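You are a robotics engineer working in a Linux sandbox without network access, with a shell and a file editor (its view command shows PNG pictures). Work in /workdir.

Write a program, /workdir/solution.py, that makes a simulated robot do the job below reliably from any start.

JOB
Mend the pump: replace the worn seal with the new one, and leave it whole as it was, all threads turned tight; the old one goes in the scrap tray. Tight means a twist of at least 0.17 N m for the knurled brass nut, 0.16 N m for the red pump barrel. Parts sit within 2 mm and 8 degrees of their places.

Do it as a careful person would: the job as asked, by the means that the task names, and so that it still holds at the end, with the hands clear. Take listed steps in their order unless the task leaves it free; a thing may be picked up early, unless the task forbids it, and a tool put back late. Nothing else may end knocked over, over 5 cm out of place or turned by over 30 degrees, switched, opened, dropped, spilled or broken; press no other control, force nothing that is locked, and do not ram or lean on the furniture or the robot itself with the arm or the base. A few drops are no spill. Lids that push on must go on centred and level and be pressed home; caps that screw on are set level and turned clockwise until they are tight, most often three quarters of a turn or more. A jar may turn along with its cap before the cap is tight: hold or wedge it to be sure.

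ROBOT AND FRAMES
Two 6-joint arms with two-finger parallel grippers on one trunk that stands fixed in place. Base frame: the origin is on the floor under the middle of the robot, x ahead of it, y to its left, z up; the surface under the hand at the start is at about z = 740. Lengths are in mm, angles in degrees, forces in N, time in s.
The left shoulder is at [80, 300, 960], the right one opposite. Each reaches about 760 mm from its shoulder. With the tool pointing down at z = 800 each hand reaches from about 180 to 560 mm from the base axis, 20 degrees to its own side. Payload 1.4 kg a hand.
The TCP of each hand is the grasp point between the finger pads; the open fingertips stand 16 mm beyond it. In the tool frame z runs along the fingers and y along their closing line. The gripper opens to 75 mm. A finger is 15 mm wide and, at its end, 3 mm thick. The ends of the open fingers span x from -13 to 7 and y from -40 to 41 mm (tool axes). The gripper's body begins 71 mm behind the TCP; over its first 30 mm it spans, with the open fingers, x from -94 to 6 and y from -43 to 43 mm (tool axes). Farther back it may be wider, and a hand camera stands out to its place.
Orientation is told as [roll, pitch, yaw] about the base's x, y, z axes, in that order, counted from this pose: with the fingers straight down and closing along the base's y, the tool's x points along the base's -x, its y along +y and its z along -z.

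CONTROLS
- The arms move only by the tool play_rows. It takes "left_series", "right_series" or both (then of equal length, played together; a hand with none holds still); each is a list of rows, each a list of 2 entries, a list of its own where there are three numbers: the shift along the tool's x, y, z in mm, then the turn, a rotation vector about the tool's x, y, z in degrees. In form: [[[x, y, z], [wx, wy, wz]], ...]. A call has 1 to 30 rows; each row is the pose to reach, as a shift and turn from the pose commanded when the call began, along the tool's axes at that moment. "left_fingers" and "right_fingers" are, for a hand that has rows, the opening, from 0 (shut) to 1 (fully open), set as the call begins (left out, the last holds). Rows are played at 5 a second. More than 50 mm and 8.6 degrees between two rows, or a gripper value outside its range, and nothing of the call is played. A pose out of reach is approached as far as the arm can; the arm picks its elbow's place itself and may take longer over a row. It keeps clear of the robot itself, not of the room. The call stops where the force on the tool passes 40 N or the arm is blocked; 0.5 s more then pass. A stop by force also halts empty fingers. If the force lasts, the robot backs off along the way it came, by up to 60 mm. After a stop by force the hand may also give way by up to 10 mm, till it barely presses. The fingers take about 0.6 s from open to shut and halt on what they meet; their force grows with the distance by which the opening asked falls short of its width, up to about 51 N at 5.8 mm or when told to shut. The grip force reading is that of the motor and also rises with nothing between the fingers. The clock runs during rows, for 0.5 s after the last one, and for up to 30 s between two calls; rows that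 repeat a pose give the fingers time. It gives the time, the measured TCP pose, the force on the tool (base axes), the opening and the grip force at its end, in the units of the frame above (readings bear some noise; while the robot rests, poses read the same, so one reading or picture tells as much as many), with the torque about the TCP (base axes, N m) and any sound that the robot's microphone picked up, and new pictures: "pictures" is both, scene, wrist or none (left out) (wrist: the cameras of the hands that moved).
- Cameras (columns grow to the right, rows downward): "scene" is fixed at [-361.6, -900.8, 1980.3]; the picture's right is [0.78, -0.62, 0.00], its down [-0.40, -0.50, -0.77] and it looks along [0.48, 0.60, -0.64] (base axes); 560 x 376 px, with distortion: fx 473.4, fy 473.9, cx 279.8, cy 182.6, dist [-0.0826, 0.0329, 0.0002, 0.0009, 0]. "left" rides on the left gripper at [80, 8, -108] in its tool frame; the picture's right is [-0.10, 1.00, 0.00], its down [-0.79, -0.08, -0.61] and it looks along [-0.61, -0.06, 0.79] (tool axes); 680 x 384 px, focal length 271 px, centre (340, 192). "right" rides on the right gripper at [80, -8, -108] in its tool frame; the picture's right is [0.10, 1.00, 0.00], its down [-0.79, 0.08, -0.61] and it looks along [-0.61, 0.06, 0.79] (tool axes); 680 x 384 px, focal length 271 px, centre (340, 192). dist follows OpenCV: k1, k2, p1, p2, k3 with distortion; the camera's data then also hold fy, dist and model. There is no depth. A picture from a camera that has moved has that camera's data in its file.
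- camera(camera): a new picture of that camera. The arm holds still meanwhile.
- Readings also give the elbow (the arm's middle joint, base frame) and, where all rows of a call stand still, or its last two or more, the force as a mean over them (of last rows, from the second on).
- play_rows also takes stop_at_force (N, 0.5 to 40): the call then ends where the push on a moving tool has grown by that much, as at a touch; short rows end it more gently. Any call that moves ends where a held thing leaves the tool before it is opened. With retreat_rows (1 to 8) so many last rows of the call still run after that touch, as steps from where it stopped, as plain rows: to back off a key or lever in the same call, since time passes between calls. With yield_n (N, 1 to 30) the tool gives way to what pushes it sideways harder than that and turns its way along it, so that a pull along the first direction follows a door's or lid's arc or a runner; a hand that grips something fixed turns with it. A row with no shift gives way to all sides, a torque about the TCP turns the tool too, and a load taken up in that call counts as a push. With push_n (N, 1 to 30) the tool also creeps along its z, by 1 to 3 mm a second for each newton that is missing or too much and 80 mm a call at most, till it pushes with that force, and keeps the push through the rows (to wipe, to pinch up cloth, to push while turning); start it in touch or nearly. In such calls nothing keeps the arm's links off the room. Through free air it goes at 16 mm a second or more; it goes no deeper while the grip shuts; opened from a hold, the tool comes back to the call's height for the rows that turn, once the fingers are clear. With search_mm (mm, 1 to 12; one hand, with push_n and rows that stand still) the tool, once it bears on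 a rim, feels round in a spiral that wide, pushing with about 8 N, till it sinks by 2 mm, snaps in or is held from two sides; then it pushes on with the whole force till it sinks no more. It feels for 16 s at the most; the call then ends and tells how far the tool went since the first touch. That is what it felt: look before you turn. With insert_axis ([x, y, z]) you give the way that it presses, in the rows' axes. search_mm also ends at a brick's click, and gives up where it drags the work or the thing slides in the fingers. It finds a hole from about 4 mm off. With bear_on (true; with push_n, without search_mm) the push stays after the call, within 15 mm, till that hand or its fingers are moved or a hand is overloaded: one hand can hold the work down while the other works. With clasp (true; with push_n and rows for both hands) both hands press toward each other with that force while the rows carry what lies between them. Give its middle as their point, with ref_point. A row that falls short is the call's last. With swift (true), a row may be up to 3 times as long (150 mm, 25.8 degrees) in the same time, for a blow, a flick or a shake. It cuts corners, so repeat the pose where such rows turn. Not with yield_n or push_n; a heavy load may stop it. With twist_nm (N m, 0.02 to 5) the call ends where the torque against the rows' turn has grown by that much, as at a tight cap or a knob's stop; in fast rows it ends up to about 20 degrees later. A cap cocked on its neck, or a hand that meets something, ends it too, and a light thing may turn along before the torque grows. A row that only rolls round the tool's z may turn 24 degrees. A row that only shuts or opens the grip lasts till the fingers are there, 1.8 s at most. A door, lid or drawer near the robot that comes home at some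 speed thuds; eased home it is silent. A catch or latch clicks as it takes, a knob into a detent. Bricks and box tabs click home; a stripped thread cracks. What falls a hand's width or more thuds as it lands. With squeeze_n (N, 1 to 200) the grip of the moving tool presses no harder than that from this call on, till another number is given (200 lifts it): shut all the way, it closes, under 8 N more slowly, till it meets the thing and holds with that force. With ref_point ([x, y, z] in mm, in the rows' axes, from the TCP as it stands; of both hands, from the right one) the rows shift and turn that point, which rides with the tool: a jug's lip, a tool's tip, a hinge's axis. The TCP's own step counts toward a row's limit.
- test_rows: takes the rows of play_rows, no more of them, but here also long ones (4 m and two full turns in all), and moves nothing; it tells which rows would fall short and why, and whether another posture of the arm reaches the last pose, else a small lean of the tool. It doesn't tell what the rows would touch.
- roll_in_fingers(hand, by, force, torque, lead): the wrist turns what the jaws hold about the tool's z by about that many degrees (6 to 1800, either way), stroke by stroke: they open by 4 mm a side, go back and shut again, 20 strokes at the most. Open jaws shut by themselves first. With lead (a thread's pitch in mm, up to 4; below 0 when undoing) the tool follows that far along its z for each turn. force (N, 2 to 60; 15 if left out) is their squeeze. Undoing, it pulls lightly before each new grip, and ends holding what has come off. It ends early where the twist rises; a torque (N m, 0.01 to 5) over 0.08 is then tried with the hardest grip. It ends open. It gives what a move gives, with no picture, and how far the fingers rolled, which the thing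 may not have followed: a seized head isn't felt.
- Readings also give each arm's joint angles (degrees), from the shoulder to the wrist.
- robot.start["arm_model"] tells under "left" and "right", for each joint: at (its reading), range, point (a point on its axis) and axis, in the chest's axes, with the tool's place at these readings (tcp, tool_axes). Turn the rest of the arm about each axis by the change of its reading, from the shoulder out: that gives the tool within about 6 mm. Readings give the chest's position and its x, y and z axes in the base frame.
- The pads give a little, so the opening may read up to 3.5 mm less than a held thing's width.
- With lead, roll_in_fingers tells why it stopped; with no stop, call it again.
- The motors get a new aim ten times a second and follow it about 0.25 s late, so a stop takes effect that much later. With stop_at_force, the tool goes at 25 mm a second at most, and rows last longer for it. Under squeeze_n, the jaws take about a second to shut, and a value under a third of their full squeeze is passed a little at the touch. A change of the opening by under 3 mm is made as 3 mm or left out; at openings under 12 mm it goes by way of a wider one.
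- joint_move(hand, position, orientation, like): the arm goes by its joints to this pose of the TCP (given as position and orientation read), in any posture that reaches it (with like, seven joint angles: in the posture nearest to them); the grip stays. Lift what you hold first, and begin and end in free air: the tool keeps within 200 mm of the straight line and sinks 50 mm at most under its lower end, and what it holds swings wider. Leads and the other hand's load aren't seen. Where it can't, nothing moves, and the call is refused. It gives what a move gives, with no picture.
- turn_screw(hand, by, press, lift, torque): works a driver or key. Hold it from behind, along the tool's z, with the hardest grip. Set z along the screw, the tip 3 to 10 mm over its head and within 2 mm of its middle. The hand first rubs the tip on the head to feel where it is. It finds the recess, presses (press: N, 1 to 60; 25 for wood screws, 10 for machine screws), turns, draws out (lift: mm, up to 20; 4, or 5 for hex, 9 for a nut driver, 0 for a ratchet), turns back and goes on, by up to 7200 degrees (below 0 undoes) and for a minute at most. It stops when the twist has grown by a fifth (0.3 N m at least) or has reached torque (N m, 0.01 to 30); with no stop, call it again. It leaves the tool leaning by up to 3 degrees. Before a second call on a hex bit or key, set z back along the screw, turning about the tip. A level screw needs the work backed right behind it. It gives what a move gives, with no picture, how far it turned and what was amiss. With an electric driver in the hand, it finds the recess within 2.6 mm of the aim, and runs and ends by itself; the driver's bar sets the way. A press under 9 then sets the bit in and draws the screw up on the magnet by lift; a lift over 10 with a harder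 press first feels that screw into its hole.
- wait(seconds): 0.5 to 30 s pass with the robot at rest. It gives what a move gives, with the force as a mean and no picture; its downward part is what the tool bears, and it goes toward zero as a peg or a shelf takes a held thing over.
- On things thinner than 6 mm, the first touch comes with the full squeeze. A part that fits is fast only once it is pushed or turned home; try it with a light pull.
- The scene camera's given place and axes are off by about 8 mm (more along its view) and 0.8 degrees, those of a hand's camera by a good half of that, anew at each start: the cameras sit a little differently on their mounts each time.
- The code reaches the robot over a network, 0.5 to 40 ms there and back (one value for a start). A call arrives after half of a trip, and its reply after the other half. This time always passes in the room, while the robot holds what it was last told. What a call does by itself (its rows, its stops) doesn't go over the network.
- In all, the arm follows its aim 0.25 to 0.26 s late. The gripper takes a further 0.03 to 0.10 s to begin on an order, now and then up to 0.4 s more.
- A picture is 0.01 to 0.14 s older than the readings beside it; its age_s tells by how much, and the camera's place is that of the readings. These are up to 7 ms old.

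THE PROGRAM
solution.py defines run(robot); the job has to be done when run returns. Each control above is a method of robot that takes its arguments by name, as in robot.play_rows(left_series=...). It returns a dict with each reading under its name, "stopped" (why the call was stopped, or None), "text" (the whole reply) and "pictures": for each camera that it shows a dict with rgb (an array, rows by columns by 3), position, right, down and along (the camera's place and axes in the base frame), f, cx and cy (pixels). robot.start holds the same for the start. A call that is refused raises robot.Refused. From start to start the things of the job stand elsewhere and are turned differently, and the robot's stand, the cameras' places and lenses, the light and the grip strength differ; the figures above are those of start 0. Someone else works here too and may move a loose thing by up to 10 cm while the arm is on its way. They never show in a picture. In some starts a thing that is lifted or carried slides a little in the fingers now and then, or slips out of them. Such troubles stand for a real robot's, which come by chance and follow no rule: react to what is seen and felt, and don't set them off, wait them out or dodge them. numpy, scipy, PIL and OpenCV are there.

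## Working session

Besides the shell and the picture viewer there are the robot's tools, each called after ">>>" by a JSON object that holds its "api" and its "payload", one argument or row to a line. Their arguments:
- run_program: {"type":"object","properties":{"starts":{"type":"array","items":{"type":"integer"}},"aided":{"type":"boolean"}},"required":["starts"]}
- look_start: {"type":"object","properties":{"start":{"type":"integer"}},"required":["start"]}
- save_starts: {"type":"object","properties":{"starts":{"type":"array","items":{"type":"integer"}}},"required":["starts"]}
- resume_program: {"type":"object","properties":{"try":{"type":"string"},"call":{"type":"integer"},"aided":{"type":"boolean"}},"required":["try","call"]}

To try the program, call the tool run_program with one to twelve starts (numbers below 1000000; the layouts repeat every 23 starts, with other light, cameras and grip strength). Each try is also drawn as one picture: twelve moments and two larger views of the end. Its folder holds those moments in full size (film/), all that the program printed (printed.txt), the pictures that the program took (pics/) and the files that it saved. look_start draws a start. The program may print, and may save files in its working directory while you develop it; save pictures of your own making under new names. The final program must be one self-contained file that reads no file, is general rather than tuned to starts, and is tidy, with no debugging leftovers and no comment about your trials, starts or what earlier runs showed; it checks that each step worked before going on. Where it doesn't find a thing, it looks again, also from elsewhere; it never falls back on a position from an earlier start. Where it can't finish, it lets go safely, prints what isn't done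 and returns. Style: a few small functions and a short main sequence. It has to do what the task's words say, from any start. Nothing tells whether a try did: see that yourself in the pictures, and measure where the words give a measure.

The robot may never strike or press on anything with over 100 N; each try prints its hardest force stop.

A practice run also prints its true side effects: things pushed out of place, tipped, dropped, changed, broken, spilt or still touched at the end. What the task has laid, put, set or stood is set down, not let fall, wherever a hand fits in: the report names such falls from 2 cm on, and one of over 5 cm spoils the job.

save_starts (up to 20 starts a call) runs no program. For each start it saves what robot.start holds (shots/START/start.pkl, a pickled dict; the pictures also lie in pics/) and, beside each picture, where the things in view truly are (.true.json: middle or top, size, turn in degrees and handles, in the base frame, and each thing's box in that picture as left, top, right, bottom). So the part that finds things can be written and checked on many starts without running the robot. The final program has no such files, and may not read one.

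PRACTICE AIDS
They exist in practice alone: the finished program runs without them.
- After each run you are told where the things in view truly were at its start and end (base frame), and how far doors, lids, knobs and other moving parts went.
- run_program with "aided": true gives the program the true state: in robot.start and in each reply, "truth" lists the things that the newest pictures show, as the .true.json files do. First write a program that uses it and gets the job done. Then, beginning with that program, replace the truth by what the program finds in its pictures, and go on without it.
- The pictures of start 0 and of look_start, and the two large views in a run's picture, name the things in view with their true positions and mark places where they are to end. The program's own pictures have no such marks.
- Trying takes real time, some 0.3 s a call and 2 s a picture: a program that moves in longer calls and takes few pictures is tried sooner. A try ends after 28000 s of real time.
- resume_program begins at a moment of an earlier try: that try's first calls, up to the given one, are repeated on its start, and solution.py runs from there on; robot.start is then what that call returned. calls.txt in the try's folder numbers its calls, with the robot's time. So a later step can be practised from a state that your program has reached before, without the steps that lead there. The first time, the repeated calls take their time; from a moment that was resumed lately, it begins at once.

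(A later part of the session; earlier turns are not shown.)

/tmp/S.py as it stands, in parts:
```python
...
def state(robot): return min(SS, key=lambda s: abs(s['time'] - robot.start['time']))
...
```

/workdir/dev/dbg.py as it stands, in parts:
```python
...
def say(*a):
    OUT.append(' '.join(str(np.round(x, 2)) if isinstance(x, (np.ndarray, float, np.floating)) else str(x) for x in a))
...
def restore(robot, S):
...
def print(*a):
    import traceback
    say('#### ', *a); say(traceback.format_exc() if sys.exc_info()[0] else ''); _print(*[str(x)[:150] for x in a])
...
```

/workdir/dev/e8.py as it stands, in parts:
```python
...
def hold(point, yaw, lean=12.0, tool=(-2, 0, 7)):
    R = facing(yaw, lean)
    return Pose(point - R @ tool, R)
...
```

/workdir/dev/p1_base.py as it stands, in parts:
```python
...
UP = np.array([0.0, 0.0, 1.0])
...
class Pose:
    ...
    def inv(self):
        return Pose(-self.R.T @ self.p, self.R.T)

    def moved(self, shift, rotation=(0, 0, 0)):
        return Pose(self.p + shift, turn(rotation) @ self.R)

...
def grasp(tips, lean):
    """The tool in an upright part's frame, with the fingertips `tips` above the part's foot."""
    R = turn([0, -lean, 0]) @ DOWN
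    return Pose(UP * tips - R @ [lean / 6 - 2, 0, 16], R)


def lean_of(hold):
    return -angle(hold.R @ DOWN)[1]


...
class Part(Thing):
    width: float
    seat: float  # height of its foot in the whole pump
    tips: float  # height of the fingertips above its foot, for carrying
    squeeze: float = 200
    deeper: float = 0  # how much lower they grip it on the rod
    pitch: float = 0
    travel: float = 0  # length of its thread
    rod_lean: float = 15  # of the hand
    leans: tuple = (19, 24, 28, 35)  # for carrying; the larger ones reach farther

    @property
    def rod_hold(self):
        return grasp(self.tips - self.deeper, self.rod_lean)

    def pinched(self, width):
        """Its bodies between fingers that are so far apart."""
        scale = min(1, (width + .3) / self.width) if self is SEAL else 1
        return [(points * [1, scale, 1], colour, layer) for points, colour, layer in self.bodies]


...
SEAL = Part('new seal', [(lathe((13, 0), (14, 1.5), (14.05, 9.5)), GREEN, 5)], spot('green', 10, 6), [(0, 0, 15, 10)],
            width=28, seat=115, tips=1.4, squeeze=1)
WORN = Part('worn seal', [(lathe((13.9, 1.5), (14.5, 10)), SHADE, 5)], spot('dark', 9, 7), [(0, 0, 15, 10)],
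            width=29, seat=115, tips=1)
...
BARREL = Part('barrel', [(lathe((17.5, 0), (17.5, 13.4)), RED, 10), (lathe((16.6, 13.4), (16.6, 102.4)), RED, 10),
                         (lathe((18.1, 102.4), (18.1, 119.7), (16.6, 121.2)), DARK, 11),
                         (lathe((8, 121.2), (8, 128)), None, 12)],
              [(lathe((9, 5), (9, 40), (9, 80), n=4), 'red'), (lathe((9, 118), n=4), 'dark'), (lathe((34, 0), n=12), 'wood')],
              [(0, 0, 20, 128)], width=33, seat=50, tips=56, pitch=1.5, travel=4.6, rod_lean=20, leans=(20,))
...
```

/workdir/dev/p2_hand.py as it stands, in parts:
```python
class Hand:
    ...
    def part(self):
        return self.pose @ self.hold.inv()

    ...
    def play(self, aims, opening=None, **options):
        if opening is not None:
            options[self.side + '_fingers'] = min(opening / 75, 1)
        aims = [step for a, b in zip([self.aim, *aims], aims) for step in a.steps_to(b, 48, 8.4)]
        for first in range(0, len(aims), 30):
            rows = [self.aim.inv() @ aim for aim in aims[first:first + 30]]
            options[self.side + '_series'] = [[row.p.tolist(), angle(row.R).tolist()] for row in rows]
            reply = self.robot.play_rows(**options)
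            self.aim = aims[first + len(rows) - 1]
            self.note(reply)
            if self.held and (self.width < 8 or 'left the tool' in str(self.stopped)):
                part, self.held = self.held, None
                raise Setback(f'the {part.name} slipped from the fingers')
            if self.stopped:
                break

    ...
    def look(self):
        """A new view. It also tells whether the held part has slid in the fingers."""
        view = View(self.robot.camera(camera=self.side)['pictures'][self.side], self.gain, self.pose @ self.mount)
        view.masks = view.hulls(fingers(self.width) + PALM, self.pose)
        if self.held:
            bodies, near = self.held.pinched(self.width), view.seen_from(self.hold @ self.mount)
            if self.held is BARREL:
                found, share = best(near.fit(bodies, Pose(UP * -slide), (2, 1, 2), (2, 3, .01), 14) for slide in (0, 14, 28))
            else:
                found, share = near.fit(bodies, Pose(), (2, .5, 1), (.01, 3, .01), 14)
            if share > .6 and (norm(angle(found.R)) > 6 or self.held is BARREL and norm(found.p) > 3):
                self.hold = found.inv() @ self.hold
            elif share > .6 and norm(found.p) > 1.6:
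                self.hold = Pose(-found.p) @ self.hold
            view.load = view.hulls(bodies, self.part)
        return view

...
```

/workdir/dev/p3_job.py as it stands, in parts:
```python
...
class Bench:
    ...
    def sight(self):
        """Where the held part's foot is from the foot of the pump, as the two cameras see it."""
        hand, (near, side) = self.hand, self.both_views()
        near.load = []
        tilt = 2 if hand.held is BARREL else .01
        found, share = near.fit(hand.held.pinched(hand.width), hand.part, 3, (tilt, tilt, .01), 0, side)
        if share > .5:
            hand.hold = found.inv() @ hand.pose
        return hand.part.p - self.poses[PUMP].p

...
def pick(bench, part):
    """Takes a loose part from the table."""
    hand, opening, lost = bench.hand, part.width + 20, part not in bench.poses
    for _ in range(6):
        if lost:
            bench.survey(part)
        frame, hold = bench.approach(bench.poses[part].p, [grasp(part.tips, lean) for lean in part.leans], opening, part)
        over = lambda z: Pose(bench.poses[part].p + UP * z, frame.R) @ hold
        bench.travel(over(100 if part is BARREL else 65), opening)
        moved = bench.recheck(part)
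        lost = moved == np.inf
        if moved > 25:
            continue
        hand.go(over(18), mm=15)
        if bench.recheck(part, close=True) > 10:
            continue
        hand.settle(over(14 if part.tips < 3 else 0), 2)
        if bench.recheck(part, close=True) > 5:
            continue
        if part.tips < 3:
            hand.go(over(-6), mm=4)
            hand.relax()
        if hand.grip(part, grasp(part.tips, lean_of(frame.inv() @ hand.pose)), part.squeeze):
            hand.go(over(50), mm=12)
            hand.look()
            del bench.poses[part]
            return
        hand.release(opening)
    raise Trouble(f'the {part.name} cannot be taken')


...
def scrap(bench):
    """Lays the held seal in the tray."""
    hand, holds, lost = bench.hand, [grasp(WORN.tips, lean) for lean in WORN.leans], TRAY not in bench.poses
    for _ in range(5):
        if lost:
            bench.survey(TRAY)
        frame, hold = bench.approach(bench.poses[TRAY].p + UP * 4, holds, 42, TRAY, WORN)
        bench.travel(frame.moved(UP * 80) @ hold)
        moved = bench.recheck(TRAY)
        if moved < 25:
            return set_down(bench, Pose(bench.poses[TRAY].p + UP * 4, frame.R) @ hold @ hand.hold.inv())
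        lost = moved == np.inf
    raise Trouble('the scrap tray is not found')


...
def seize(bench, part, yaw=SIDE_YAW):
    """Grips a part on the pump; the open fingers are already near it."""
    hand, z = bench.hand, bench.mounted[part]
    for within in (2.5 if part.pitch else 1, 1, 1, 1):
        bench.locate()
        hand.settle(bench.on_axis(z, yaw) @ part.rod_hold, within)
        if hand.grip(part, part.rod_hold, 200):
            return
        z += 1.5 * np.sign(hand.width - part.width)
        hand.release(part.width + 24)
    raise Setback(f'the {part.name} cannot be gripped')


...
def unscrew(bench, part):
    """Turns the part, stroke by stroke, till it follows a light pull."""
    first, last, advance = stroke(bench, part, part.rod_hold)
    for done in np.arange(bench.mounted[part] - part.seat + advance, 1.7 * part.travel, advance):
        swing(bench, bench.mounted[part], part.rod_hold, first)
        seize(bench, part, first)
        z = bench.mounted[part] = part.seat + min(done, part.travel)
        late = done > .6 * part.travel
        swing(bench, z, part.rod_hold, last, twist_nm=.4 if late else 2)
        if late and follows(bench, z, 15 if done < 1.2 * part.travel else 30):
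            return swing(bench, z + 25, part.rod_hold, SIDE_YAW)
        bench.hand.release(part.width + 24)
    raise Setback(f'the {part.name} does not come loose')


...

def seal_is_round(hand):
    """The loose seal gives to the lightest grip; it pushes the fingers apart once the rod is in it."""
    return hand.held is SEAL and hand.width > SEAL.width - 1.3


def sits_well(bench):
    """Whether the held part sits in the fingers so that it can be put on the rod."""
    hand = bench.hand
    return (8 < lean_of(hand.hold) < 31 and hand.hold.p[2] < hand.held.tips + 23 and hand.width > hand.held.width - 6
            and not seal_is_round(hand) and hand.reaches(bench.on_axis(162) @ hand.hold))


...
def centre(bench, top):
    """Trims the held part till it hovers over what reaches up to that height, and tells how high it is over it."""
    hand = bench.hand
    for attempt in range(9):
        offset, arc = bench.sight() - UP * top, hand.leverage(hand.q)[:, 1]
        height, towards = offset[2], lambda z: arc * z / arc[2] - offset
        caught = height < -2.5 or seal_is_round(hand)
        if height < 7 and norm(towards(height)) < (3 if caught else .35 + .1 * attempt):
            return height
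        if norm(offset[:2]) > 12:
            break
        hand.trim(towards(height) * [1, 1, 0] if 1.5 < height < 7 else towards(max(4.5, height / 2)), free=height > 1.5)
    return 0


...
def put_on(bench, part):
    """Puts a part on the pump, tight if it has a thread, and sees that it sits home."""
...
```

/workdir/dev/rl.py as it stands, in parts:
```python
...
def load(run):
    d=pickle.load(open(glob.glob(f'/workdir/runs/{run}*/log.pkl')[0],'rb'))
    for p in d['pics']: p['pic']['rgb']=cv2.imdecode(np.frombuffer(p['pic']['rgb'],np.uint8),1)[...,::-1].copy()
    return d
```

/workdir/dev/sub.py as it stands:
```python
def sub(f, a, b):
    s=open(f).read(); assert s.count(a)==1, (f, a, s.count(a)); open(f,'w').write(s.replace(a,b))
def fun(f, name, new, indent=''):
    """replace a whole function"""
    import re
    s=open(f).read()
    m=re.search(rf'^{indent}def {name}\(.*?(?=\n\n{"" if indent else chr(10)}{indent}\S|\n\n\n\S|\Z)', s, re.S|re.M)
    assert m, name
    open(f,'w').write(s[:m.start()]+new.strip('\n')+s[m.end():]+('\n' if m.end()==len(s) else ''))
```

```bash
cd /workdir/dev; sed -n '421,$p' p3_job.py
```

```text
    if part is BARREL:
        centre(bench, NUT_TOP)
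    height = centre(bench, top)
    for _ in range(4):
        hand.sink(max(0, height) + deeper)
        *aside, height = bench.sight() - UP * top
        if norm(aside) > 3:
            break
        if seal_is_round(hand) if part is SEAL else height < 2:
            return part in (SEAL, BARREL) or norm(aside) < 1.7
    return False


def press(bench, z):
    """Moves the held part down to that height. Where it sticks, the seal is pushed harder and the rest is shivered on."""
    hand, push, step, tries = bench.hand, 4, 1, 7 if bench.hand.held is SEAL else 3
    while foot(bench) > z + (7 if hand.held is SEAL else 2.5) and tries and bench.off_axis(hand.part) < 6:
        before = foot(bench)
        hand.go(bench.on_axis(max(z, before - step)) @ hand.hold, mm=4, push=push)
        bench.locate(1)
        step = 25 if foot(bench) < before - 3 else 1
        if step == 1 and hand.held is SEAL:
            push, tries = push + 4, tries - 1
        elif step == 1:
            hand.trim(bench.sight() * [-1, -1, 0] - 2 * UP, free=False)
            tries -= 1
    home = tries > 0 and bench.off_axis(hand.part) < 6
    for push in (max(20, push + 4), 12, 3) if home and hand.held is SEAL else (push, push / 2):
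        hand.go(bench.on_axis(z if home else foot(bench)) @ hand.hold, push=push)
    bench.locate(1)
    return home


def lower_barrel(bench):
    """Eases the barrel over the seal, down to just above its thread."""
    if not press(bench, 105):
        return False
    slide(bench, 68, mm=8)
    bench.sight()
    return True


def push_home(bench, part):
    """Presses the held part down the rod, starts its thread if it has one, and tells whether it is on for good."""
    hand, z = bench.hand, part.seat + part.travel
    hand.play([hand.aim], 0, squeeze_n=200)
    if hand.width < part.width - 3.5:  # the seal squashes unless the rod is in it
        return False
    home = press(bench, z)
    if not part.pitch:
        return foot(bench) < STUD_TOP - 7 and bench.off_axis(hand.part) < 6
    if home:
        bench.unwatch()
        swing(bench, z, hand.hold, stroke(bench, part, hand.hold)[0], push=4, twist_nm=.3)
        if not follows(bench, z):
            return True
        swing(bench, z + 20, hand.hold, SIDE_YAW)
    return False


def slip_on(bench, part):
    """Slides the part down the rod, from the table or from where it has stuck."""
    hand = bench.hand
    for _ in range(4):
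        if part in bench.mounted:
            reach_for(bench, part)
            seize(bench, part)
        else:
            fetch(bench, part)
        bench.watch()
        started = part in bench.mounted or land(bench, part) and (part is not BARREL or lower_barrel(bench))
        if started and push_home(bench, part):
            bench.mounted[part] = min(bench.mounted.get(part, np.inf), part.seat + part.travel)
            return
        hand.relax()
        withdraw(bench, part)
    raise Setback(f'the {part.name} does not go on')


def tighten(bench, z, idle):
    """Turns on in small steps while the twist rises, and tells whether it has come to TIGHT."""
    hand = bench.hand
    yaw = bearing(hand.part.R[:, 0])
    for step in range(1, 16):
        hand.go(bench.on_axis(z, yaw - 2.5 * step) @ hand.hold)
        hand.play([hand.aim] * 4)
        twist = hand.torque[2] - idle
        if twist > TIGHT or twist < .06 and step > 2:
            break
    return twist > TIGHT


def screw_down(bench, part):
    """Runs the part down its thread, stroke by stroke, and turns it tight."""
    hand, hold, idle = bench.hand, part.rod_hold, []
    first, last, advance = stroke(bench, part, hold)
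    for _ in np.arange(0, 1.7 * part.travel, advance):
        z = bench.mounted[part] = max(part.seat, bench.mounted[part] - advance)
        hand.release(part.width + 24)
        swing(bench, z, hold, last)
        seize(bench, part, last)
        swing(bench, z, hold, first, twist_nm=.25)
        if not hand.stopped:
            idle.append(hand.torque[2])
        elif tighten(bench, z, np.median(idle or [.12])):
            return
    raise Setback(f'the {part.name} does not come tight')


def inspect(bench, part):
    """Lets go, steps back, and sees where on the rod the part sits."""
    hand = bench.hand
    hand.relax()
    hand.release(part.width + 24)
    swing(bench, 0, bench.on_axis(0, bearing(-hand.pose.R[:, 0])).inv() @ hand.pose, SIDE_YAW)
    bench.mounted.setdefault(part, part.seat)
    bench.travel(bench.on_axis(202 if part is BARREL else 165) @ grasp(0, 22))
    bench.watch()
    bench.gauge(part)
    bench.unwatch()


# ---------------------------------------------------------------- the steps of the job

def take_off(bench, part):
    """Takes a part off the pump and lays it aside, the worn seal in the tray."""
    if part is WORN and not bench.hand.held and part not in bench.mounted:
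        pick(bench, part)
    elif part not in bench.mounted and not bench.hand.held:
        return
    place = None if part is WORN else bench.free_place(part)
    if part in bench.mounted:
        draw_off(bench, part)
    scrap(bench) if part is WORN else park(bench, place)


def put_on(bench, part):
    """Puts a part on the pump, tight if it has a thread, and sees that it sits home."""
    slip_on(bench, part)
    if part.pitch:
        screw_down(bench, part)
    inspect(bench, part)
    if bench.mounted.get(part, np.inf) > part.seat + (1.5 if part.pitch else 4):
        raise Setback(f'the {part.name} is not home')


def recover(bench, part):
    """After a setback: finds out whether the part is on the rod, in the fingers or on the table."""
    hand = bench.hand
    bench.unwatch()
    if hand.held and part not in bench.mounted and (foot(bench) > 146 or bench.off_axis(hand.part) > 15):
        park(bench, bench.free_place(part))
    elif bench.off_axis(hand.pose) < 35 and part not in bench.poses:
        inspect(bench, part)
    elif part not in bench.mounted:
        hand.release(part.width + 20)
        bench.poses.setdefault(part, upright([*hand.pose.p[:2], TABLE]))


def persist(step, bench, part):
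    """Does a step, and after a setback takes it up again."""
    for attempt in range(5):
        try:
            if attempt:
                recover(bench, part)
            return step(bench, part)
        except Setback as setback:
            print(f'Setback: {setback}')
    raise Trouble(f'the {part.name} keeps going wrong')


def prepare(bench):
    for hand, side in ((bench.watcher, -1), (bench.hand, 1)):
        for x, y in ((290, 320), (270, 260), (270, 380)):
            hand.go(upright((x, y * side, TABLE)) @ grasp(130, -6), opening=75)
            if hand.calibrate():
                break
    bench.unwatch()
    bench.find_pump()


def stand_clear(bench):
    """Lays down what the hand still holds, and takes both hands away."""
    hand = bench.hand
    with suppress(Trouble, hand.robot.Refused):
        if hand.held:
            recover(bench, hand.held)
    with suppress(Trouble, hand.robot.Refused):
        bench.unwatch()
        next(bench.outlooks())


def run(robot):
    bench = Bench(Hand(robot, 'left'), Hand(robot, 'right'))
    steps = [(take_off, part) for part in (BARREL, NUT, SPREADER, WORN)]
    steps += [(put_on, part) for part in (SEAL, SPREADER, NUT, BARREL)]
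    try:
        prepare(bench)
        while steps:
            persist(steps[0][0], bench, steps[0][1])
            del steps[0]
        print('The pump is mended.')
    except (Trouble, robot.Refused) as trouble:
        print(f'Stopped: {trouble}. Not done:', ', '.join(f"{step.__name__.replace('_', ' ')} the {part.name}" for step, part in steps))
    stand_clear(bench)
```

```bash
cd /workdir/dev; ls; cat build.sh; cat dbg.py; cat sub.py; cat res2.py; cat e28.py; cat w.sh s.sh
```

```text
b1.py
b2.py
b3.py
ba0.py
build.sh
bun.py
col.py
core.py
dbg.py
e1.py
e10.py
e11.py
e12.py
e13.py
e14.py
e15.py
e16.py
e17.py
e18.py
e19.py
e2.py
e20.py
e21.py
e22.py
e23.py
e24.py
e25.py
e26.py
e27.py
e28.py
e29.py
e3.py
e4.py
e5.py
e6.py
e7.py
e8.py
e9.py
fing.py
full.py
jo.py
jq.py
kin.py
lag.py
lib0.py
m1.py
mock.py
mont.py
old
ov.py
p1_base.py
p2_hand.py
p3_job.py
r2.py
reach.py
res.py
res2.py
rl.py
rl2.py
s.sh
show.py
sub.py
t.sh
t_id.py
t_plan.py
t_seal.py
tj.py
tr.sh
u.sh
v.sh
vis.py
w.sh
#!/bin/bash
# build.sh [main file]
cd /workdir/dev; cat p1_base.py p2_hand.py p3_job.py dbg.py $1 > ../solution.py; cd ..; python -c "import solution"


import pickle, sys, copy as _copy, time as _time
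LOG, PICS, SNAP, OUT = [], [], [], []
np.set_printoptions(suppress=True, linewidth=200)
THINGS = {t.name: t for t in (SEAL, WORN, SPREADER, NUT, BARREL, PUMP, TRAY)}
ROBOT = {}
def _tag(depth=2):
    fr = sys._getframe(depth); names = []
    while fr and len(names) < 3 and fr.f_code.co_name != 'run':
        n = fr.f_code.co_name
        if n not in ('play', 'note', '<module>', 'main', 'run', 'wrapped', '<lambda>', '<genexpr>', 'best') and not n.startswith('_'): names.append(n)
        fr = fr.f_back
    return '<'.join(names)
def say(*a):
    OUT.append(' '.join(str(np.round(x, 2)) if isinstance(x, (np.ndarray, float, np.floating)) else str(x) for x in a))
def _truth(r):
    return {t['name'].split()[-1] if 'seal' not in t['name'] else t['name']: (t['centre'], t['yaw'], t['tilt']) for t in r.get('truth', []) if any(w in t['name'] for w in ('seal', 'spreader', 'nut', 'barrel', 'scrap tray'))}
_note = Hand.note
def _note2(h, r):
    _note(h, r)
    aim = getattr(h, 'aim', h.read)
    LOG.append(dict(tag=_tag(), side=h.side, r={k: v for k, v in r.items() if k not in ('pictures', 'truth', 'arm_model')}, aim=(aim.p, aim.R), pose=(h.pose.p, h.pose.R), goal=getattr(h, 'goal', aim).p))
    e = Rotation.from_matrix(h.pose.R @ DOWN).as_euler('xyz', degrees=True)
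    part = f" part={np.round((h.pose @ h.hold.inv()).p - [0, 0, TABLE], 1)}" if h.held else ''
    say(f"{r['time']:6.1f} {h.side[0]} {_tag():24s} p={np.round(h.pose.p, 1)} o={np.round(e, 1)} miss={np.round(getattr(h, 'goal', aim).p - h.read.p, 1)} F={r[h.side + '_force']} Tz={h.torque[2]} w={h.width} g={r[h.side + '_gripper_force']}{part}")
    extra = [l for l in r['text'].split('\n') if not l.startswith(('left_', 'right_', 'time', 'chest', 'left joints allow', 'right joints allow', 'stops so far', 'taken', 'truth'))]
    if extra: say('       !', ' | '.join(extra)[:300])
Hand.note = _note2
class Spy:
    def __init__(s, robot): s.r, s.start, s.n, s.Refused = robot, robot.start, 0, robot.Refused
    def __getattr__(s, k):
        def f(**kw):
            s.n += 1; s.last = getattr(s.r, k)(**kw); return s.last
        return f
_look = Hand.look
def _look2(h, **kw):
    before = h.hold
    v = _look(h, **kw); r = h.robot.last; pic = dict(r['pictures'][h.side])
    pic['rgb'] = cv2.imencode('.jpg', pic['rgb'][..., ::-1], [cv2.IMWRITE_JPEG_QUALITY, 97, cv2.IMWRITE_JPEG_SAMPLING_FACTOR, cv2.IMWRITE_JPEG_SAMPLING_FACTOR_444])[1].tobytes()
    PICS.append(dict(side=h.side, pic=pic, camera=(v.camera.p, v.camera.R), read=(h.read.p, h.read.R), mount=(h.mount.p, h.mount.R), gain=h.gain, width=float(h.width), t=LOG[-1]['r']['time'], tag=_tag(), truth=_truth(r),
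                     held=h.held and h.held.name, hold=h.held and (before.p, before.R), masks=v.masks, load=v.load, fits=ROBOT.pop('fits', [])))
    t = _truth(r).get(h.held.name) if h.held else None
    say(f'       pic {len(PICS) - 1} {_tag()}', *(['hold', h.hold.inv().p, angle(h.hold.R @ DOWN), 'part', (h.pose @ h.hold.inv()).p - [0, 0, TABLE], 'truth', t] if h.held else []))
    return v
Hand.look = _look2
_fit = View.fit
def _fit2(v, bodies, guess, mm, degrees, span, *others):
    pose, share = _fit(v, bodies, guess, mm, degrees, span, *others)
    rel = v.camera.inv() @ pose
    rec = dict(bodies=[(np.float32(b[0]), b[1], b[2]) for b in bodies], rel=(rel.p, rel.R), share=share, guess=(guess.p, guess.R), camera=(v.camera.p, v.camera.R), args=(mm, degrees, span))
    tag = _tag()
    (ROBOT.setdefault('fits', []) if tag.startswith('look') else PICS[-1 - len(others)]['fits']).append(rec)
    for o in others:
        rel = o.camera.inv() @ pose; PICS[-1]['fits'].append(dict(rec, rel=(rel.p, rel.R), camera=(o.camera.p, o.camera.R))); PICS[-1]['masks'] = o.masks
    say('         fit', tag.split('<')[0], share, 'd', pose.p - guess.p, angle(pose.R @ guess.R.T))
    return pose, share
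View.fit = _fit2
_search = View.search
def _search2(v, marks, places):
    pose, score = _search(v, marks, places)
    name = [n for n, t in THINGS.items() if t.marks is marks]
    if score > .2: say('         search', *name, float(score), pose.p[:2], round(bearing(pose.R[:, 0])), 'truth', PICS[-1]['truth'].get({'scrap tray': 'tray', 'pump': 'barrel'}.get(name[0], name[0])))
    return pose, score
View.search = _search2
_correct = Hand.correct
def _correct2(h, true):
    _correct(h, true); say('         error', h.error.p, angle(h.error.R), 'true', h.pose.p)
Hand.correct = _correct2
def _hand_state(h):
    P = lambda p: p and (p.p.tolist(), p.R.tolist())
    return dict(poses={k: P(getattr(h, k)) for k in ('error', 'twist', 'aim', 'goal', 'mount', 'hold')}, lead=h.lead.tolist(), sag=h.sag.tolist(), gain=np.array(h.gain).tolist(), held=h.held and h.held.name)
def snap(bench, name):
    h = bench.hand; P = lambda p: p and (p.p.tolist(), p.R.tolist())
    SNAP.append(dict(name=name, calls=h.robot.n, time=LOG[-1]['r']['time'], **_hand_state(h), watcher=_hand_state(bench.watcher),
                     mounted={k.name: float(z) for k, z in bench.mounted.items()}, things={k.name: P(p) for k, p in bench.poses.items()}))
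    say('==== SNAP', name, LOG[-1]['r']['time'])
def restore(robot, S):
    P = lambda p: p and Pose(p[0], np.array(p[1])); hands = []
    for side, T in (('left', S), ('right', S.get('watcher'))):
        if side not in robot.start.get('pictures', {}):
            robot.start.setdefault('pictures', {})[side] = robot.camera(camera=side)['pictures'][side]
        h = Hand(robot, side); hands.append(h)
        if T:
            for k, p in T['poses'].items(): setattr(h, k, P(p))
            h.lead, h.gain, h.held = np.array(T['lead']), np.array(T['gain']), THINGS.get(T['held'])
            h.sag = np.array(T.get('sag', np.zeros(6)))
    b = Bench(*hands)
    b.mounted = {THINGS[k]: z for k, z in S['mounted'].items()}; b.poses = {THINGS[k]: P(p) for k, p in S['things'].items()}
    return b
_sight = Bench.sight
def _sight2(b):
    o = _sight(b); h = b.hand
    say('   SIGHT', o, 'tilt', angle(h.part.R @ upright((0, 0, 0), bearing(h.part.R[:, 0])).R.T)[:2], 'hold', h.hold.inv().p, 'truth', PICS[-1]['truth'].get(h.held.name) or PICS[-2]['truth'].get(h.held.name)); return o
Bench.sight = _sight2
_gauge = Bench.gauge
def _gauge2(b, part):
    o = _gauge(b, part); say('   GAUGE', part.name, float(b.mounted.get(part, -1)), 'truth', PICS[-1]['truth'].get(part.name) or PICS[-2]['truth'].get(part.name)); return o
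Bench.gauge = _gauge2
def _stage(name):
    f = globals().get(name)
    def wrapped(bench, *a, **k):
        snap(bench, name + ' ' + ' '.join(getattr(x, 'name', '') for x in a)); return f(bench, *a, **k)
    wrapped.__name__ = name
    if f: globals()[name] = wrapped
for _n in ('take_off', 'put_on', 'land', 'screw_down', 'recover', 'ease_out'): _stage(_n)
_print = print
def print(*a):
    import traceback
    say('#### ', *a); say(traceback.format_exc() if sys.exc_info()[0] else ''); _print(*[str(x)[:150] for x in a])
_run = globals().get('run')
def run(robot):
    import traceback
    t = _time.time(); spy = Spy(robot)
    try: (globals().get('main') or _run)(spy)
    except Exception: say(traceback.format_exc()); _print(traceback.format_exc()[-200:])
    finally:
        pickle.dump(dict(log=LOG, pics=PICS, snaps=SNAP, ncalls=spy.n), open('log.pkl', 'wb')); open('trace.txt', 'w').write('\n'.join(OUT) + '\n')
        _print('real', round(_time.time() - t), 'cpu', round(_time.process_time()), 'pics', len(PICS), 'last', SNAP and SNAP[-1]['name'])
def sub(f, a, b):
    s=open(f).read(); assert s.count(a)==1, (f, a, s.count(a)); open(f,'w').write(s.replace(a,b))
def fun(f, name, new, indent=''):
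    """replace a whole function"""
    import re
    s=open(f).read()
    m=re.search(rf'^{indent}def {name}\(.*?(?=\n\n{"" if indent else chr(10)}{indent}\S|\n\n\n\S|\Z)', s, re.S|re.M)
    assert m, name
    open(f,'w').write(s[:m.start()]+new.strip('\n')+s[m.end():]+('\n' if m.end()==len(s) else ''))
# res2.py main.py run:snapname[:k] ...  -> builds solution.py with several snaps; main uses state(robot)
import sys, pickle, glob, subprocess
SS=[]
for a in sys.argv[2:]:
    run,name,*k=a.split(':'); run='/workdir/runs/'+run
    d=pickle.load(open(run+'/log.pkl','rb'))
    calls=[l.split() for l in open(run+'/calls.txt')]
    calls=[(int(c[0]),float(c[1]),c[3]) for c in calls if c and c[0].isdigit()]
    s=[s for s in d['snaps'] if s['name'].startswith(name)][int(k[0]) if k else 0]
    s['call']=s['calls']+len(calls)-d['ncalls']; SS.append(s)
    print(run.split('/')[-1],s['name'],s['time'],'call',s['call'],calls[s['call']-1])
open('/tmp/S.py','w').write('SS = '+repr(SS)+"\ndef state(robot): return min(SS, key=lambda s: abs(s['time'] - robot.start['time']))\n"+open(sys.argv[1]).read())
subprocess.run(['./build.sh','/tmp/S.py'])
def main(robot):
    S = state(robot); bench = restore(robot, S); hand = bench.hand
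    if 'spreader' in S['name']:
        for dz in (2, 0, 2):
            try:
                bench.mounted[SPREADER] = 118 + dz
                reach_for(bench, SPREADER); seize(bench, SPREADER, squeeze=30)
                ease_out(bench); say('RESULT free', dz, foot(bench), bench.mounted[WORN])
                press(bench, 118 + dz)
            except Setback as e: print(e)
            hand.relax(); hand.release(45)
        return
    for k in range(10):
        try:
            fetch(bench, SEAL); bench.watch(); t = LOG[-1]['r']['time']
            ok = land(bench, SEAL)
            if ok: hand.play([hand.aim], 0, squeeze_n=200)
            hand.look()
            say('RESULT', k, ok, 'w', hand.width, PICS[-1]['truth'].get('new seal'), 'from', t, 'took', round(LOG[-1]['r']['time'] - t))
            hand.relax(); withdraw(bench, SEAL)
        except Setback as e:
            print(e); recover(bench, SEAL)
            if SEAL in bench.mounted:
                reach_for(bench, SEAL); seize(bench, SEAL); say('RESULT seized', hand.width); withdraw(bench, SEAL)
#!/bin/bash
# w.sh run t0 t1 [chars]: very compact trace with grip force
r=$(ls -d /workdir/runs/$1* | sort | head -1)
awk -v a=$2 -v b=$3 '/^ *[0-9]+\.[0-9] [lr] /{t=$1} t>=a && t<=b' $r/trace.txt | grep -E "^ *[0-9]+\.[0-9] l |SIGHT|GAUGE|####|  ! " | sed -E 's/ +/ /g; s/\[ /[/g; s/ \]/]/g; s/ l / /; s/ p=\[[^]]*\]//; s/ o=\[[^]]*\]//; s/ miss=\[[^]]*\]//; s/F=\[[^,]*,[^,]*, ([^]]*)\]/F\1/; s/ Tz=[-0-9.]*//; s/ tilt \[[^]]*\]//; s/ hold \[[^]]*\]//; s/ truth \(\[([^]]*)\], [^,]*, ([0-9]*)\)/ T \1 t\2/; s/\.0,/,/g; s/ part=\[[^ ]* [^ ]* ([^]]*)\]/ z\1/; s/shiver<//; s/(<[a-z_]+)+//; s/ w=/ w/; s/ g=([0-9]+)\.[0-9]/ g\1/; s/SIGHT/S/; s/([0-9]\.[0-9])[0-9]/\1/g; s/; the commanded.*//; s/\.0 t/ t/' | tr '\n' '|' | cut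 -c1-${4:-3000}; echo
#!/bin/bash
# s.sh run : one line per stage, with setbacks and gauges
for r in /workdir/runs/$1*; do echo "== $(basename $r)"; grep -E "SNAP|####|GAUGE|heard|! stopped" $r/trace.txt | grep -v _gauge | grep -vE "SNAP (slip_on|lower_b|ease_out)" | sed -E 's/ +/ /g; s/==== SNAP //; s/truth \(\[[^,]*,[^,]*, ([^]]*)\], [^,]*, ([0-9]*)\)/T\1 t\2/; s/; the commanded.*//; s/\(left hand\)//; s/\.0,/,/g; s/stopped in row [0-9]+ : the//; s/take_off/off/; s/put_on/on/; s/ GAUGE [a-z ]*/G /; s/#### Setback: the/SB/; s/torque grew.*/tq/; s/screw_down [a-z]*/screw/; s/ ([0-9]+)\.[0-9]$/ \1/' | cut -c1-60 | tr '\n' '|' | cut -c1-${2:-900}; done
```

```bash
cd /workdir; ls runs | tail -40; ls runs/045_start8; df -h . | tail -1
```

```text
025_start1
026_start1
027_start1
028_start1
029_start1
030_start1
031_start1
032_start1
033_start1
034_start0
034_start2
034_start22
034_start7
035_start7
036_start11
036_start16
036_start19
036_start3
036_start4
036_start5
036_start6
036_start9
037_start6
038_start6
039_start5
040_start9
041_start5
042_start9
043_start9
044_start9
045_start10
045_start12
045_start13
045_start14
045_start15
045_start17
045_start18
045_start20
045_start21
045_start8
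calls.txt
film
film.png
log.pkl
pics
printed.txt
solution.py
trace.txt
/dev/vda        252G  3.5G   78G   5% /
```

```bash
cd /workdir/dev; for s in 8 10 12 14 15 17 18 20; do echo "== $s"; grep -E "SNAP (land new|put_on spr)" ../runs/045_start$s/trace.txt | tr '\n' ' '; echo; done; for s in 12 15 17; do t=$(grep -E "SNAP land new" ../runs/045_start$s/trace.txt | head -1 | awk '{print $NF}'); echo "== $s"; ./w.sh 045_start$s $t $(python -c "print($t+60)") 2600; done
```

```text
== 8
==== SNAP land new seal 467.7 ==== SNAP land new seal 558.8 ==== SNAP put_on spreader 612.8 
== 10
==== SNAP land new seal 518.5 ==== SNAP land new seal 555.0 
== 12
==== SNAP land new seal 496.5 ==== SNAP land new seal 536.4 ==== SNAP land new seal 629.7 ==== SNAP land new seal 673.1 
== 14
==== SNAP land new seal 544.3 ==== SNAP land new seal 595.3 ==== SNAP land new seal 740.4 ==== SNAP land new seal 777.4 ==== SNAP put_on spreader 860.4 
== 15
==== SNAP land new seal 486.6 ==== SNAP put_on spreader 533.1 
== 17
==== SNAP land new seal 554.4 ==== SNAP land new seal 592.6 ==== SNAP put_on spreader 628.6 
== 18
==== SNAP land new seal 573.9 ==== SNAP land new seal 608.0 ==== SNAP put_on spreader 648.6 
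== 20
==== SNAP land new seal 487.3 ==== SNAP land new seal 534.5 ==== SNAP land new seal 565.5 ==== SNAP land new seal 616.9 ==== SNAP land new seal 697.4 
== 12
 S [0.4 -0.4 164.0] T 478, 105, 908 t1| 497.7 go F-1.9 w25.5 g1 z164.| 500.8 settle F-0.1 w25.5 g1 z157.3| S [-0.2 1.2 157.4] T 477, 106, 901 t1| 504.1 trim F-0.1 w25.5 g1 z149.| S [1.5 -0.8 149.6] T 479, 104, 893 t1| 507.5 trim F1.5 w25.5 g1 z147.| S [0.3 -0.3 147.1] T 477, 105, 891 t1| 510.8 trim F-0.2 w25.5 g1 z148.4| S [1.6 -0.4 147.7] T 479, 104, 891 t1| 512.8 sink F-0.4 w25.5 g0 z141.5| 515.9 sink F2.5 w25.5 g1 z140.5| S [0.6 -0.2 141.4] T 478, 105, 885 t2| 517.9 sink F-0.2 w25.5 g1 z141.2| 521.0 sink F-0.7 w25.5 g1 z140.| S [0.5 -0.1 141.4] T 478, 105, 885 t2| 522.9 sink F1.4 w25.5 g0 z141.4| 526.1 sink F1.1 w25.5 g0 z140.6| S [0.5 -0.2 141.4] T 478, 105, 885 t2| 528.0 sink F2.4 w25.5 g1 z141.| 531.1 sink F1.9 w25.5 g1 z139.| S [0.7 -0.2 141.3] T 478, 105, 885 t2| 532.0 relax F-0.7 w25.5 g1 z141.8| 533.1 go F-2.9 w25.5 g1 z162.6| 533.9 go F-2.2 w25.5 g1 z159.7| 535.6 go F1.4 w25.5 g1 z157.9| S [-0.7 0.7 154.2] T 476, 106, 898 t1| 537.5 go F2.0 w25.5 g1 z158.5| 540.7 settle F0.6 w25.5 g1 z156.7| S [-0.7 0.2 157.1] T 476, 105, 901 t2| 544 trim F0.5 w25.5 g1 z150.| S [1.4 -0.2 150.5] T 479, 105, 894 t1| 547.4 trim F-1.3 w25.5 g1 z145.3| S [-0.4 -0.0 145.5] T 477, 105, 889 t0| 550.7 trim F0.2 w25.5 g1 z145.7| S [1.8 -0.9 145.4] T 479, 104, 889 t1| 554 trim F-0.6 w25.5 g1 z145.3| S [0.2 -0.0 145.0] T 477, 105, 888 t1| 556.0 sink F1.4 w25.5 g1 z140.7|

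== 15
 S [-2.4 -0.1 165.] T 474, 105, 909 t1| 487.8 go F-0.7 w25.7 g1 z165.| 491.0 settle F0.3 w25.7 g1 z159.6| 494.1 settle F-2.7 w25.7 g0 z156.1| S [0.8 1.0 156.3] T 477, 106, 901 t2| 497.5 trim F1.1 w25.7 g0 z147.7| S [0.8 -0.9 147.3] T 478, 104, 892 t2| 500.9 trim F0.4 w25.7 g1 z146.8| S [0.7 0.2 147.] T 477, 105, 891 t2| 504.3 trim F-1.4 w25.7 g0 z146.7| S [0.0 -0.1 146.6] T 477, 105, 891 t2| 507.7 trim F-0.9 w25.7 g0 z146.7| S [0.4 -0.4 146.6] T 477, 105, 891 t2| 509.8 sink F-0.9 w25.7 g0 z143.| 513.2 sink F0.4 w27.6 g5 z138.5| S [1.0 -0.1 140.7] T 477, 105, 885 t5| 514.8 push_home F0.7 w26.7 g49 z140.7| 515.5 go F6.6 w26.7 g49 z140.| 516.4 go F8.5 w26.7 g49 z139.9| 517.3 go F9.9 w26.7 g49 z138.5| 518.2 go F11.4 w26.7 g49 z125.5| 520.1 go F19.8 w26.7 g49 z116.5| 521.0 go F21.1 w27.0 g49 z115.6| 521.8 go F17.7 w26.7 g50 z116.2| 522.5 go F8.2 w26.7 g49 z116.6| 523.6 relax F1.7 w26.7 g49 z116.3| 524.6 release F1.3 w51.8 g0| 525.3 go F0.5 w51.8 g0| 526.2 go F-3.1 w51.8 g0| 528.0 go F0.1 w51.8 g0| GAUGE new seal 115.4 T 477, 105, 860 t0| 533.9 go F0.3 w51.8 g0| 537.2 go F3.6 w40.9 g0| 538.7 go F3.7 w40.9 g0| 542.0 settle F-1.2 w40.9 g0| 543.0 grip F-0.3 w20.8 g53| 544.5 go F-3.0 w20.8 g53 z46.5| 546.2 go F-4.1 w20.8 g54 z164.2|

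== 17
 S [-1.4 1.7 158.1] T 476, 106, 902 t0| 555.6 go F0.8 w25.4 g1 z158.3| S [-0.7 1.4 158.0] T 477, 106, 902 t0| 559 trim F-1.8 w25.4 g1 z150.| S [0.9 -0.5 151.0] T 478, 104, 895 t1| 562.5 trim F0.0 w25.4 g1 z145.4| S [0.0 0.1 145.6] T 478, 105, 889 t1| 565.9 trim F0.0 w25.4 g0 z146.| S [0.3 0.0 145.7] T 478, 105, 889 t1| 567.9 sink F1.1 w25.7 g1 z140.8| 571.1 sink F2.1 w25.4 g1 z139.1| S [1.1 -0.1 140.6] T 478, 105, 885 t7| 573.1 sink F0.5 w25.4 g1 z140.5| 576.2 sink F1.7 w25.7 g2 z140.4| S [1.0 -0.1 140.5] T 478, 105, 885 t7| 578.2 sink F-1.0 w25.9 g2 z140.1| 581.4 sink F1.5 w25.9 g2 z140.| S [1.1 -0.1 140.6] T 478, 105, 885 t7| 583.4 sink F1.3 w25.9 g2 z140.3| 586.5 sink F1.9 w25.7 g2 z140.2| S [1.0 -0.1 140.6] T 478, 105, 885 t7| 587.6 relax F0.7 w25.9 g2 z141.4| 589.0 go F-2.1 w23.0 g2 z161.2| 589.8 go F-1.9 w23.0 g3 z157.9| 591.5 go F0.7 w23.0 g2 z156.4| S [1.5 -0.1 152.2] T 478, 105, 896 t4| 593.8 go F2.2 w23.0 g3 z158.6| S [-1.0 1.0 158.3] T 476, 106, 902 t4| 597.2 trim F1.2 w23.0 g3 z146.2| S [2.3 -0.7 147.2] T 479, 104, 891 t4| 600.6 trim F0.5 w23.0 g2 z145.8| S [-0.7 -0.1 145.5] T 476, 105, 890 t5| 604 trim F0.1 w23.0 g2 z145.7| S [0.9 0.0 145.9] T 478, 105, 890 t5| 606.0 sink F-0.2 w23.0 g3 z140.9| 609.3 sink F0.9 w27.5 g5 z140.7| S [0.9 -0.1 140.7] T 478, 105, 885 t5| 610.8 push_home F0.8 w26.7 g50 z140.7| 611.5 go F6.5 w26.7 g50 z140.8| 612.4 go F6.2 w26.7 g50 z141.| 613.3 go F7.8 w26.7 g49 z138.7|
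```

```bash
cd /workdir/dev; grep -l -i wall *.py; cat ov.py; cat full.py; grep -nE "pic [0-9]+ .*(recheck|pick)" ../runs/045_start12/trace.txt | cut -c1-80 | sed -n 1,14p; python - <<'E'
import json,glob
f=sorted(glob.glob('/workdir/shots/*/pics/*left*.true.json'))[:1]
print(f)
for t in json.load(open(f[0]))['things'] if isinstance(json.load(open(f[0])),dict) else json.load(open(f[0])):
    if 'seal' in t['name']: print(t)
E
```

```text
# ov.py run cols scale halfw halfh picIdx... : crops round the last fit with the outline samples drawn
import sys; sys.path.insert(0,'/workdir/dev')
from rl2 import *
d=load(sys.argv[1]); cols=int(sys.argv[2]); sc=float(sys.argv[3]); hw,hh=int(sys.argv[4]),int(sys.argv[5])
ims=[]
for k in map(int,sys.argv[6:]):
    p=d['pics'][k]; v=mkview(p); rgb=np.pad(p['pic']['rgb'],((400,400),(400,400),(0,0)))
    f=p['fits'][-1] if p['fits'] else None
    c=np.int32(v.pixels(Pose(*f['rel'])@f['bodies'][0][0]).mean(0)) if f else np.array([340,192])
    o=c-[hw,hh]
    im=cv2.resize(rgb[400+o[1]:400+o[1]+2*hh,400+o[0]:400+o[0]+2*hw],None,fx=sc,fy=sc,interpolation=cv2.INTER_CUBIC).copy()
    for f,col in zip(p['fits'][::-1],[(255,0,255),(0,255,255),(255,255,0),(255,255,255)]):
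        for _,model,_ in v.outline(f['bodies'],Pose(*f['rel'])):
            for u in (v.pixels(Pose(*f['rel'])@model)-o+.5)*sc-.5: cv2.circle(im,tuple(np.int32(np.round(u))),1,col,-1)
    cv2.putText(im,str(k),(3,15),0,.5,(255,255,0),1); ims.append(im)
while len(ims)%cols: ims.append(ims[0]*0)
cv2.imwrite('/tmp/m.png',np.vstack([np.hstack(ims[i:i+cols]) for i in range(0,len(ims),cols)])[...,::-1])
# full.py run cols scale picIdx... : whole pictures with the last two fits drawn
import sys; sys.path.insert(0,'/workdir/dev')
from rl2 import *
d=load(sys.argv[1]); cols=int(sys.argv[2]); sc=float(sys.argv[3]); ims=[]
for k in map(int,sys.argv[4:]):
    p=d['pics'][k]; v=mkview(p)
    im=cv2.resize(p['pic']['rgb'],None,fx=sc,fy=sc,interpolation=cv2.INTER_AREA if sc<1 else cv2.INTER_CUBIC).copy()
    for f,col in zip(p['fits'][::-1],[(255,0,255),(0,255,255)]):
        for _,model,_ in v.outline(f['bodies'],Pose(*f['rel'])):
            for u in (v.pixels(Pose(*f['rel'])@model)+.5)*sc-.5: cv2.circle(im,tuple(np.int32(np.round(u))),1 if sc>1 else 0,col,-1)
    cv2.putText(im,str(k),(3,15),0,.5,(255,255,0),1); ims.append(im)
while len(ims)%cols: ims.append(ims[0]*0)
cv2.imwrite('/tmp/m.png',np.vstack([np.hstack(ims[i:i+cols]) for i in range(0,len(ims),cols)])[...,::-1])
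129:       pic 20 recheck<set_down<park
278:       pic 41 recheck<set_down<park
339:       pic 52 recheck<set_down<park
361:       pic 56 recheck<scrap<take_off hold [ 0.76  0.   16.97] [  0. -15.   0
381:       pic 59 recheck<scrap<take_off hold [ 0.76  0.   16.97] [  0. -15.   0
401:       pic 62 recheck<scrap<take_off hold [ 0.76  0.   16.97] [  0. -15.   0
412:       pic 64 recheck<set_down<scrap
417:       pic 65 recheck<pick<fetch
421:       pic 66 recheck<pick<fetch
424:       pic 67 recheck<pick<fetch
432:       pic 68 pick<fetch<slip_on hold [ 0.62 -0.2  19.99] [  0.   -19.13   0
679:       pic 118 outlooks<survey<pick
683:       pic 119 outlooks<survey<pick
691:       pic 120 recheck<pick<fetch
['/workdir/shots/0/pics/000_left.true.json']
{'name': 'new seal', 'centre': [575.0, 188.0, 745.0], 'size': [29.0, 29.0, 10.0], 'yaw': -85.0, 'tilt': 0, 'foot_top_z': [740.0, 750.0], 'box': [276, 227, 289, 247]}
```

```bash
cd /workdir/dev; python ov.py 045_start12 2 6 45 40 67 68
```

```text
(no output)
```

View /tmp/m.png

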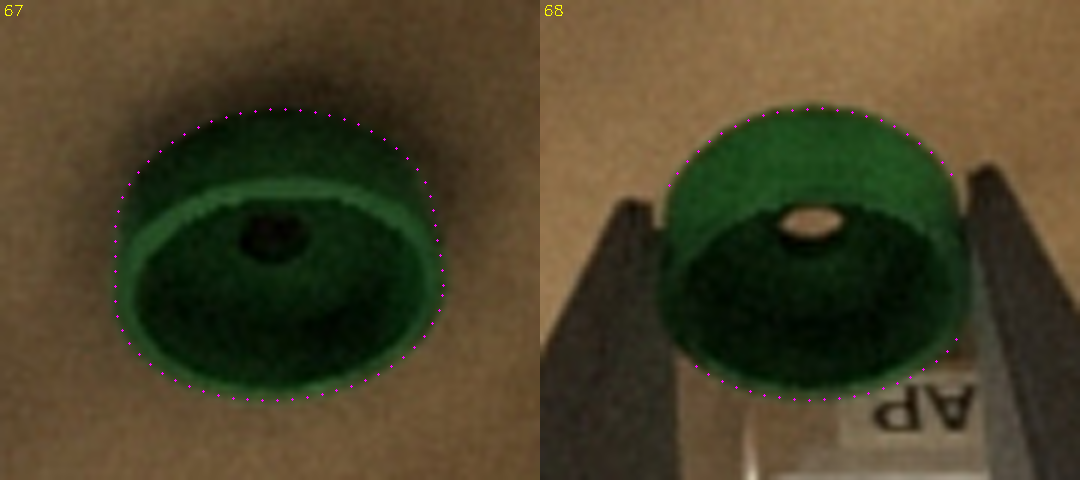

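```bash
cd /workdir/dev; mkdir -p old/v045; cp p1_base.py p2_hand.py p3_job.py dbg.py old/v045/
cat > /tmp/ed.py <<'E'
from sub import *
sub('p1_base.py', """    squeeze: float = 200
    deeper""", """    aside: float = 0  # of the fingers from its axis
    deeper""")
sub('p1_base.py', '''    @property
    def rod_hold(self):
        return grasp(self.tips - self.deeper, self.rod_lean)

    def pinched(self, width):
        """Its bodies between fingers that are so far apart."""
        scale = min(1, (width + .3) / self.width) if self is SEAL else 1
        return [(points * [1, scale, 1], colour, layer) for points, colour, layer in self.bodies]
''', '''    def hold(self, lean):
        return grasp(self.tips, lean).moved([0, self.aside, 0])

    @property
    def rod_hold(self):
        return self.hold(self.rod_lean).moved(UP * -self.deeper)
''')
sub('p1_base.py', "width=28, seat=115, tips=1.4, squeeze=1)", "width=2, seat=115, tips=4.4, aside=12.5)  # taken by its wall, so that it stays round")
sub('p2_hand.py', "self.width < 8 or", "self.width < self.held.width - 8 or")
fun('p2_hand.py', 'grip', '''
    def grip(self, part, hold):
        """Shuts the fingers and tells whether the part is between them."""
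        self.play([self.aim], 0)
        if -3.5 < self.width - part.width < 4.5:
            self.held, self.hold = part, hold
        return self.held is not None
''', '    ')
sub('p2_hand.py', "self.held.pinched(self.width)", "self.held.bodies")
sub('p3_job.py', "hand.held.pinched(hand.width)", "hand.held.bodies")
sub('p3_job.py', "[grasp(part.tips, lean) for lean in part.leans]", "[part.hold(lean) for lean in part.leans]")
sub('p3_job.py', "[grasp(WORN.tips, lean) for lean in WORN.leans]", "[WORN.hold(lean) for lean in WORN.leans]")
sub('p3_job.py', "over(14 if part.tips < 3 else 0)", "over(14 if part.tips < 5 else 0)")
sub('p3_job.py', "        if part.tips < 3:", "        if part.tips < 5:")
sub('p3_job.py', "grasp(part.tips, lean_of(frame.inv() @ hand.pose)), part.squeeze)", "part.hold(lean_of(frame.inv() @ hand.pose)))")
sub('p3_job.py', "part.rod_hold, 200)", "part.rod_hold)")
sub('p3_job.py', '''def seal_is_round(hand):
    """The loose seal gives to the lightest grip; it pushes the fingers apart once the rod is in it."""
    return hand.held is SEAL and hand.width > SEAL.width - 1.3


''', '')
sub('p3_job.py', "and not seal_is_round(hand) and", "and")
sub('p3_job.py', """        caught = height < -2.5 or seal_is_round(hand)
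        if height < 7 and norm(towards(height)) < (3 if caught else""", """        if height < 7 and norm(towards(height)) < (3 if height < -2.5 else""")
sub('p3_job.py', """        if seal_is_round(hand) if part is SEAL else height < 2:
            return part in (SEAL, BARREL) or""", """        if height < 2:
            return part is BARREL or""")
sub('p3_job.py', """    hand.play([hand.aim], 0, squeeze_n=200)
    if hand.width < part.width - 3.5:  # the seal squashes unless the rod is in it
        return False
""", "")
E
PYTHONPATH=. python /tmp/ed.py
cat > e30.py <<'E'
def main(robot):
    S = state(robot); bench = restore(robot, S); hand = bench.hand
    hand.play([hand.aim], 0, squeeze_n=200); hand.play([hand.aim], 30)
    put_on(bench, SEAL)
    say('RESULT', bench.mounted.get(SEAL))
E
python res2.py e30.py "036_start5:put_on new"
```

```text
036_start5 put_on new seal 621.1 call 334 (334, 621.1, 'camera')
```

>>> {"api": "resume_program", "payload": {
  "try": "036_start5",
  "call": 334,
  "aided": true
}}

```text
start 5: the program ran to its end; ended at 715 s after 91 calls; force stops 4, the hardest at 40 N; side effects: none; picture: runs/046_start5/film.png
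truly, at the start (base frame, mm): new seal middle [371.0, 50.0, 745.0], turned -133.0 degrees; red pump barrel middle [477.0, 55.0, 854.0], turned -90.0 degrees; scrap top [423.0, -151.0, 744.0], turned 79.0 degrees; brush wheel middle [437.0, -340.0, 756.0], turned -75.0 degrees; black handle middle [470.0, -230.0, 751.0], turned -86.0 degrees; paddle wheel middle [512.0, -285.0, 756.0], turned -100.0 degrees; brush wheel middle [517.0, -350.0, 756.0], turned -84.0 degrees; scrap tray middle [423.0, -151.0, 751.0], turned 79.0 degrees; front orange clip middle [432.0, -483.0, 776.0], turned to 80.0 degrees (shut 0.0, open 80.0); blue cleaner tub middle [461.0, -475.0, 764.0], turned -90.0 degrees; back orange clip middle [512.0, -483.0, 776.0], turned to 80.0 degrees (shut 0.0, open 80.0); yellow sponge middle [437.0, -600.0, 767.0], turned -76.0 degrees; leaflet middle [726.0, -475.0, 873.0], turned -90.0 degrees; leaflet middle [659.0, 21.0, 873.0], turned -86.0 degrees; clear cleaner lid middle [517.0, -665.0, 758.0], turned -87.0 degrees
truly, at the end (base frame, mm): new seal middle [477.0, 56.0, 863.0], turned -138.0 degrees; white spreader middle [306.0, -10.0, 748.0], turned -136.0 degrees; knurled brass nut middle [282.0, 56.0, 744.0], turned -21.0 degrees; worn seal middle [435.0, -162.0, 749.0], turned -137.0 degrees; scrap top [423.0, -151.0, 744.0], turned 79.0 degrees; leaflet middle [659.0, 21.0, 873.0], turned -86.0 degrees; brush wheel middle [437.0, -340.0, 756.0], turned -75.0 degrees; front orange clip middle [432.0, -483.0, 776.0], turned to 80.0 degrees (shut 0.0, open 80.0); scrap tray middle [423.0, -151.0, 751.0], turned 79.0 degrees; black handle middle [470.0, -230.0, 751.0], turned -86.0 degrees; blue cleaner tub middle [461.0, -475.0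, 764.0], turned -90.0 degrees; brush wheel middle [517.0, -350.0, 756.0], turned -84.0 degrees; paddle wheel middle [512.0, -285.0, 756.0], turned -100.0 degrees; back orange clip middle [512.0, -483.0, 776.0], turned to 80.0 degrees (shut 0.0, open 80.0); yellow sponge middle [437.0, -600.0, 767.0], turned -76.0 degrees; clear cleaner lid middle [517.0, -665.0, 758.0], turned -87.0 degrees
truly, parts that move: front orange clip turns from 0 (shut) to 80 (open) degrees: 80 at the start, 80 to 80 on the way, 80 at the end; back orange clip turns from 0 (shut) to 80 (open) degrees: 80 at the start, 80 to 80 on the way, 80 at the end
                                            ~^^^^^^^^^^^^^^^^
  File "solution.py", line 1088, in put_on
    raise Setback(f'the {part.name} is not home')
<run_path>.Setback: the new seal is not home

real 177 cpu 9 pics 42 last land new seal
```

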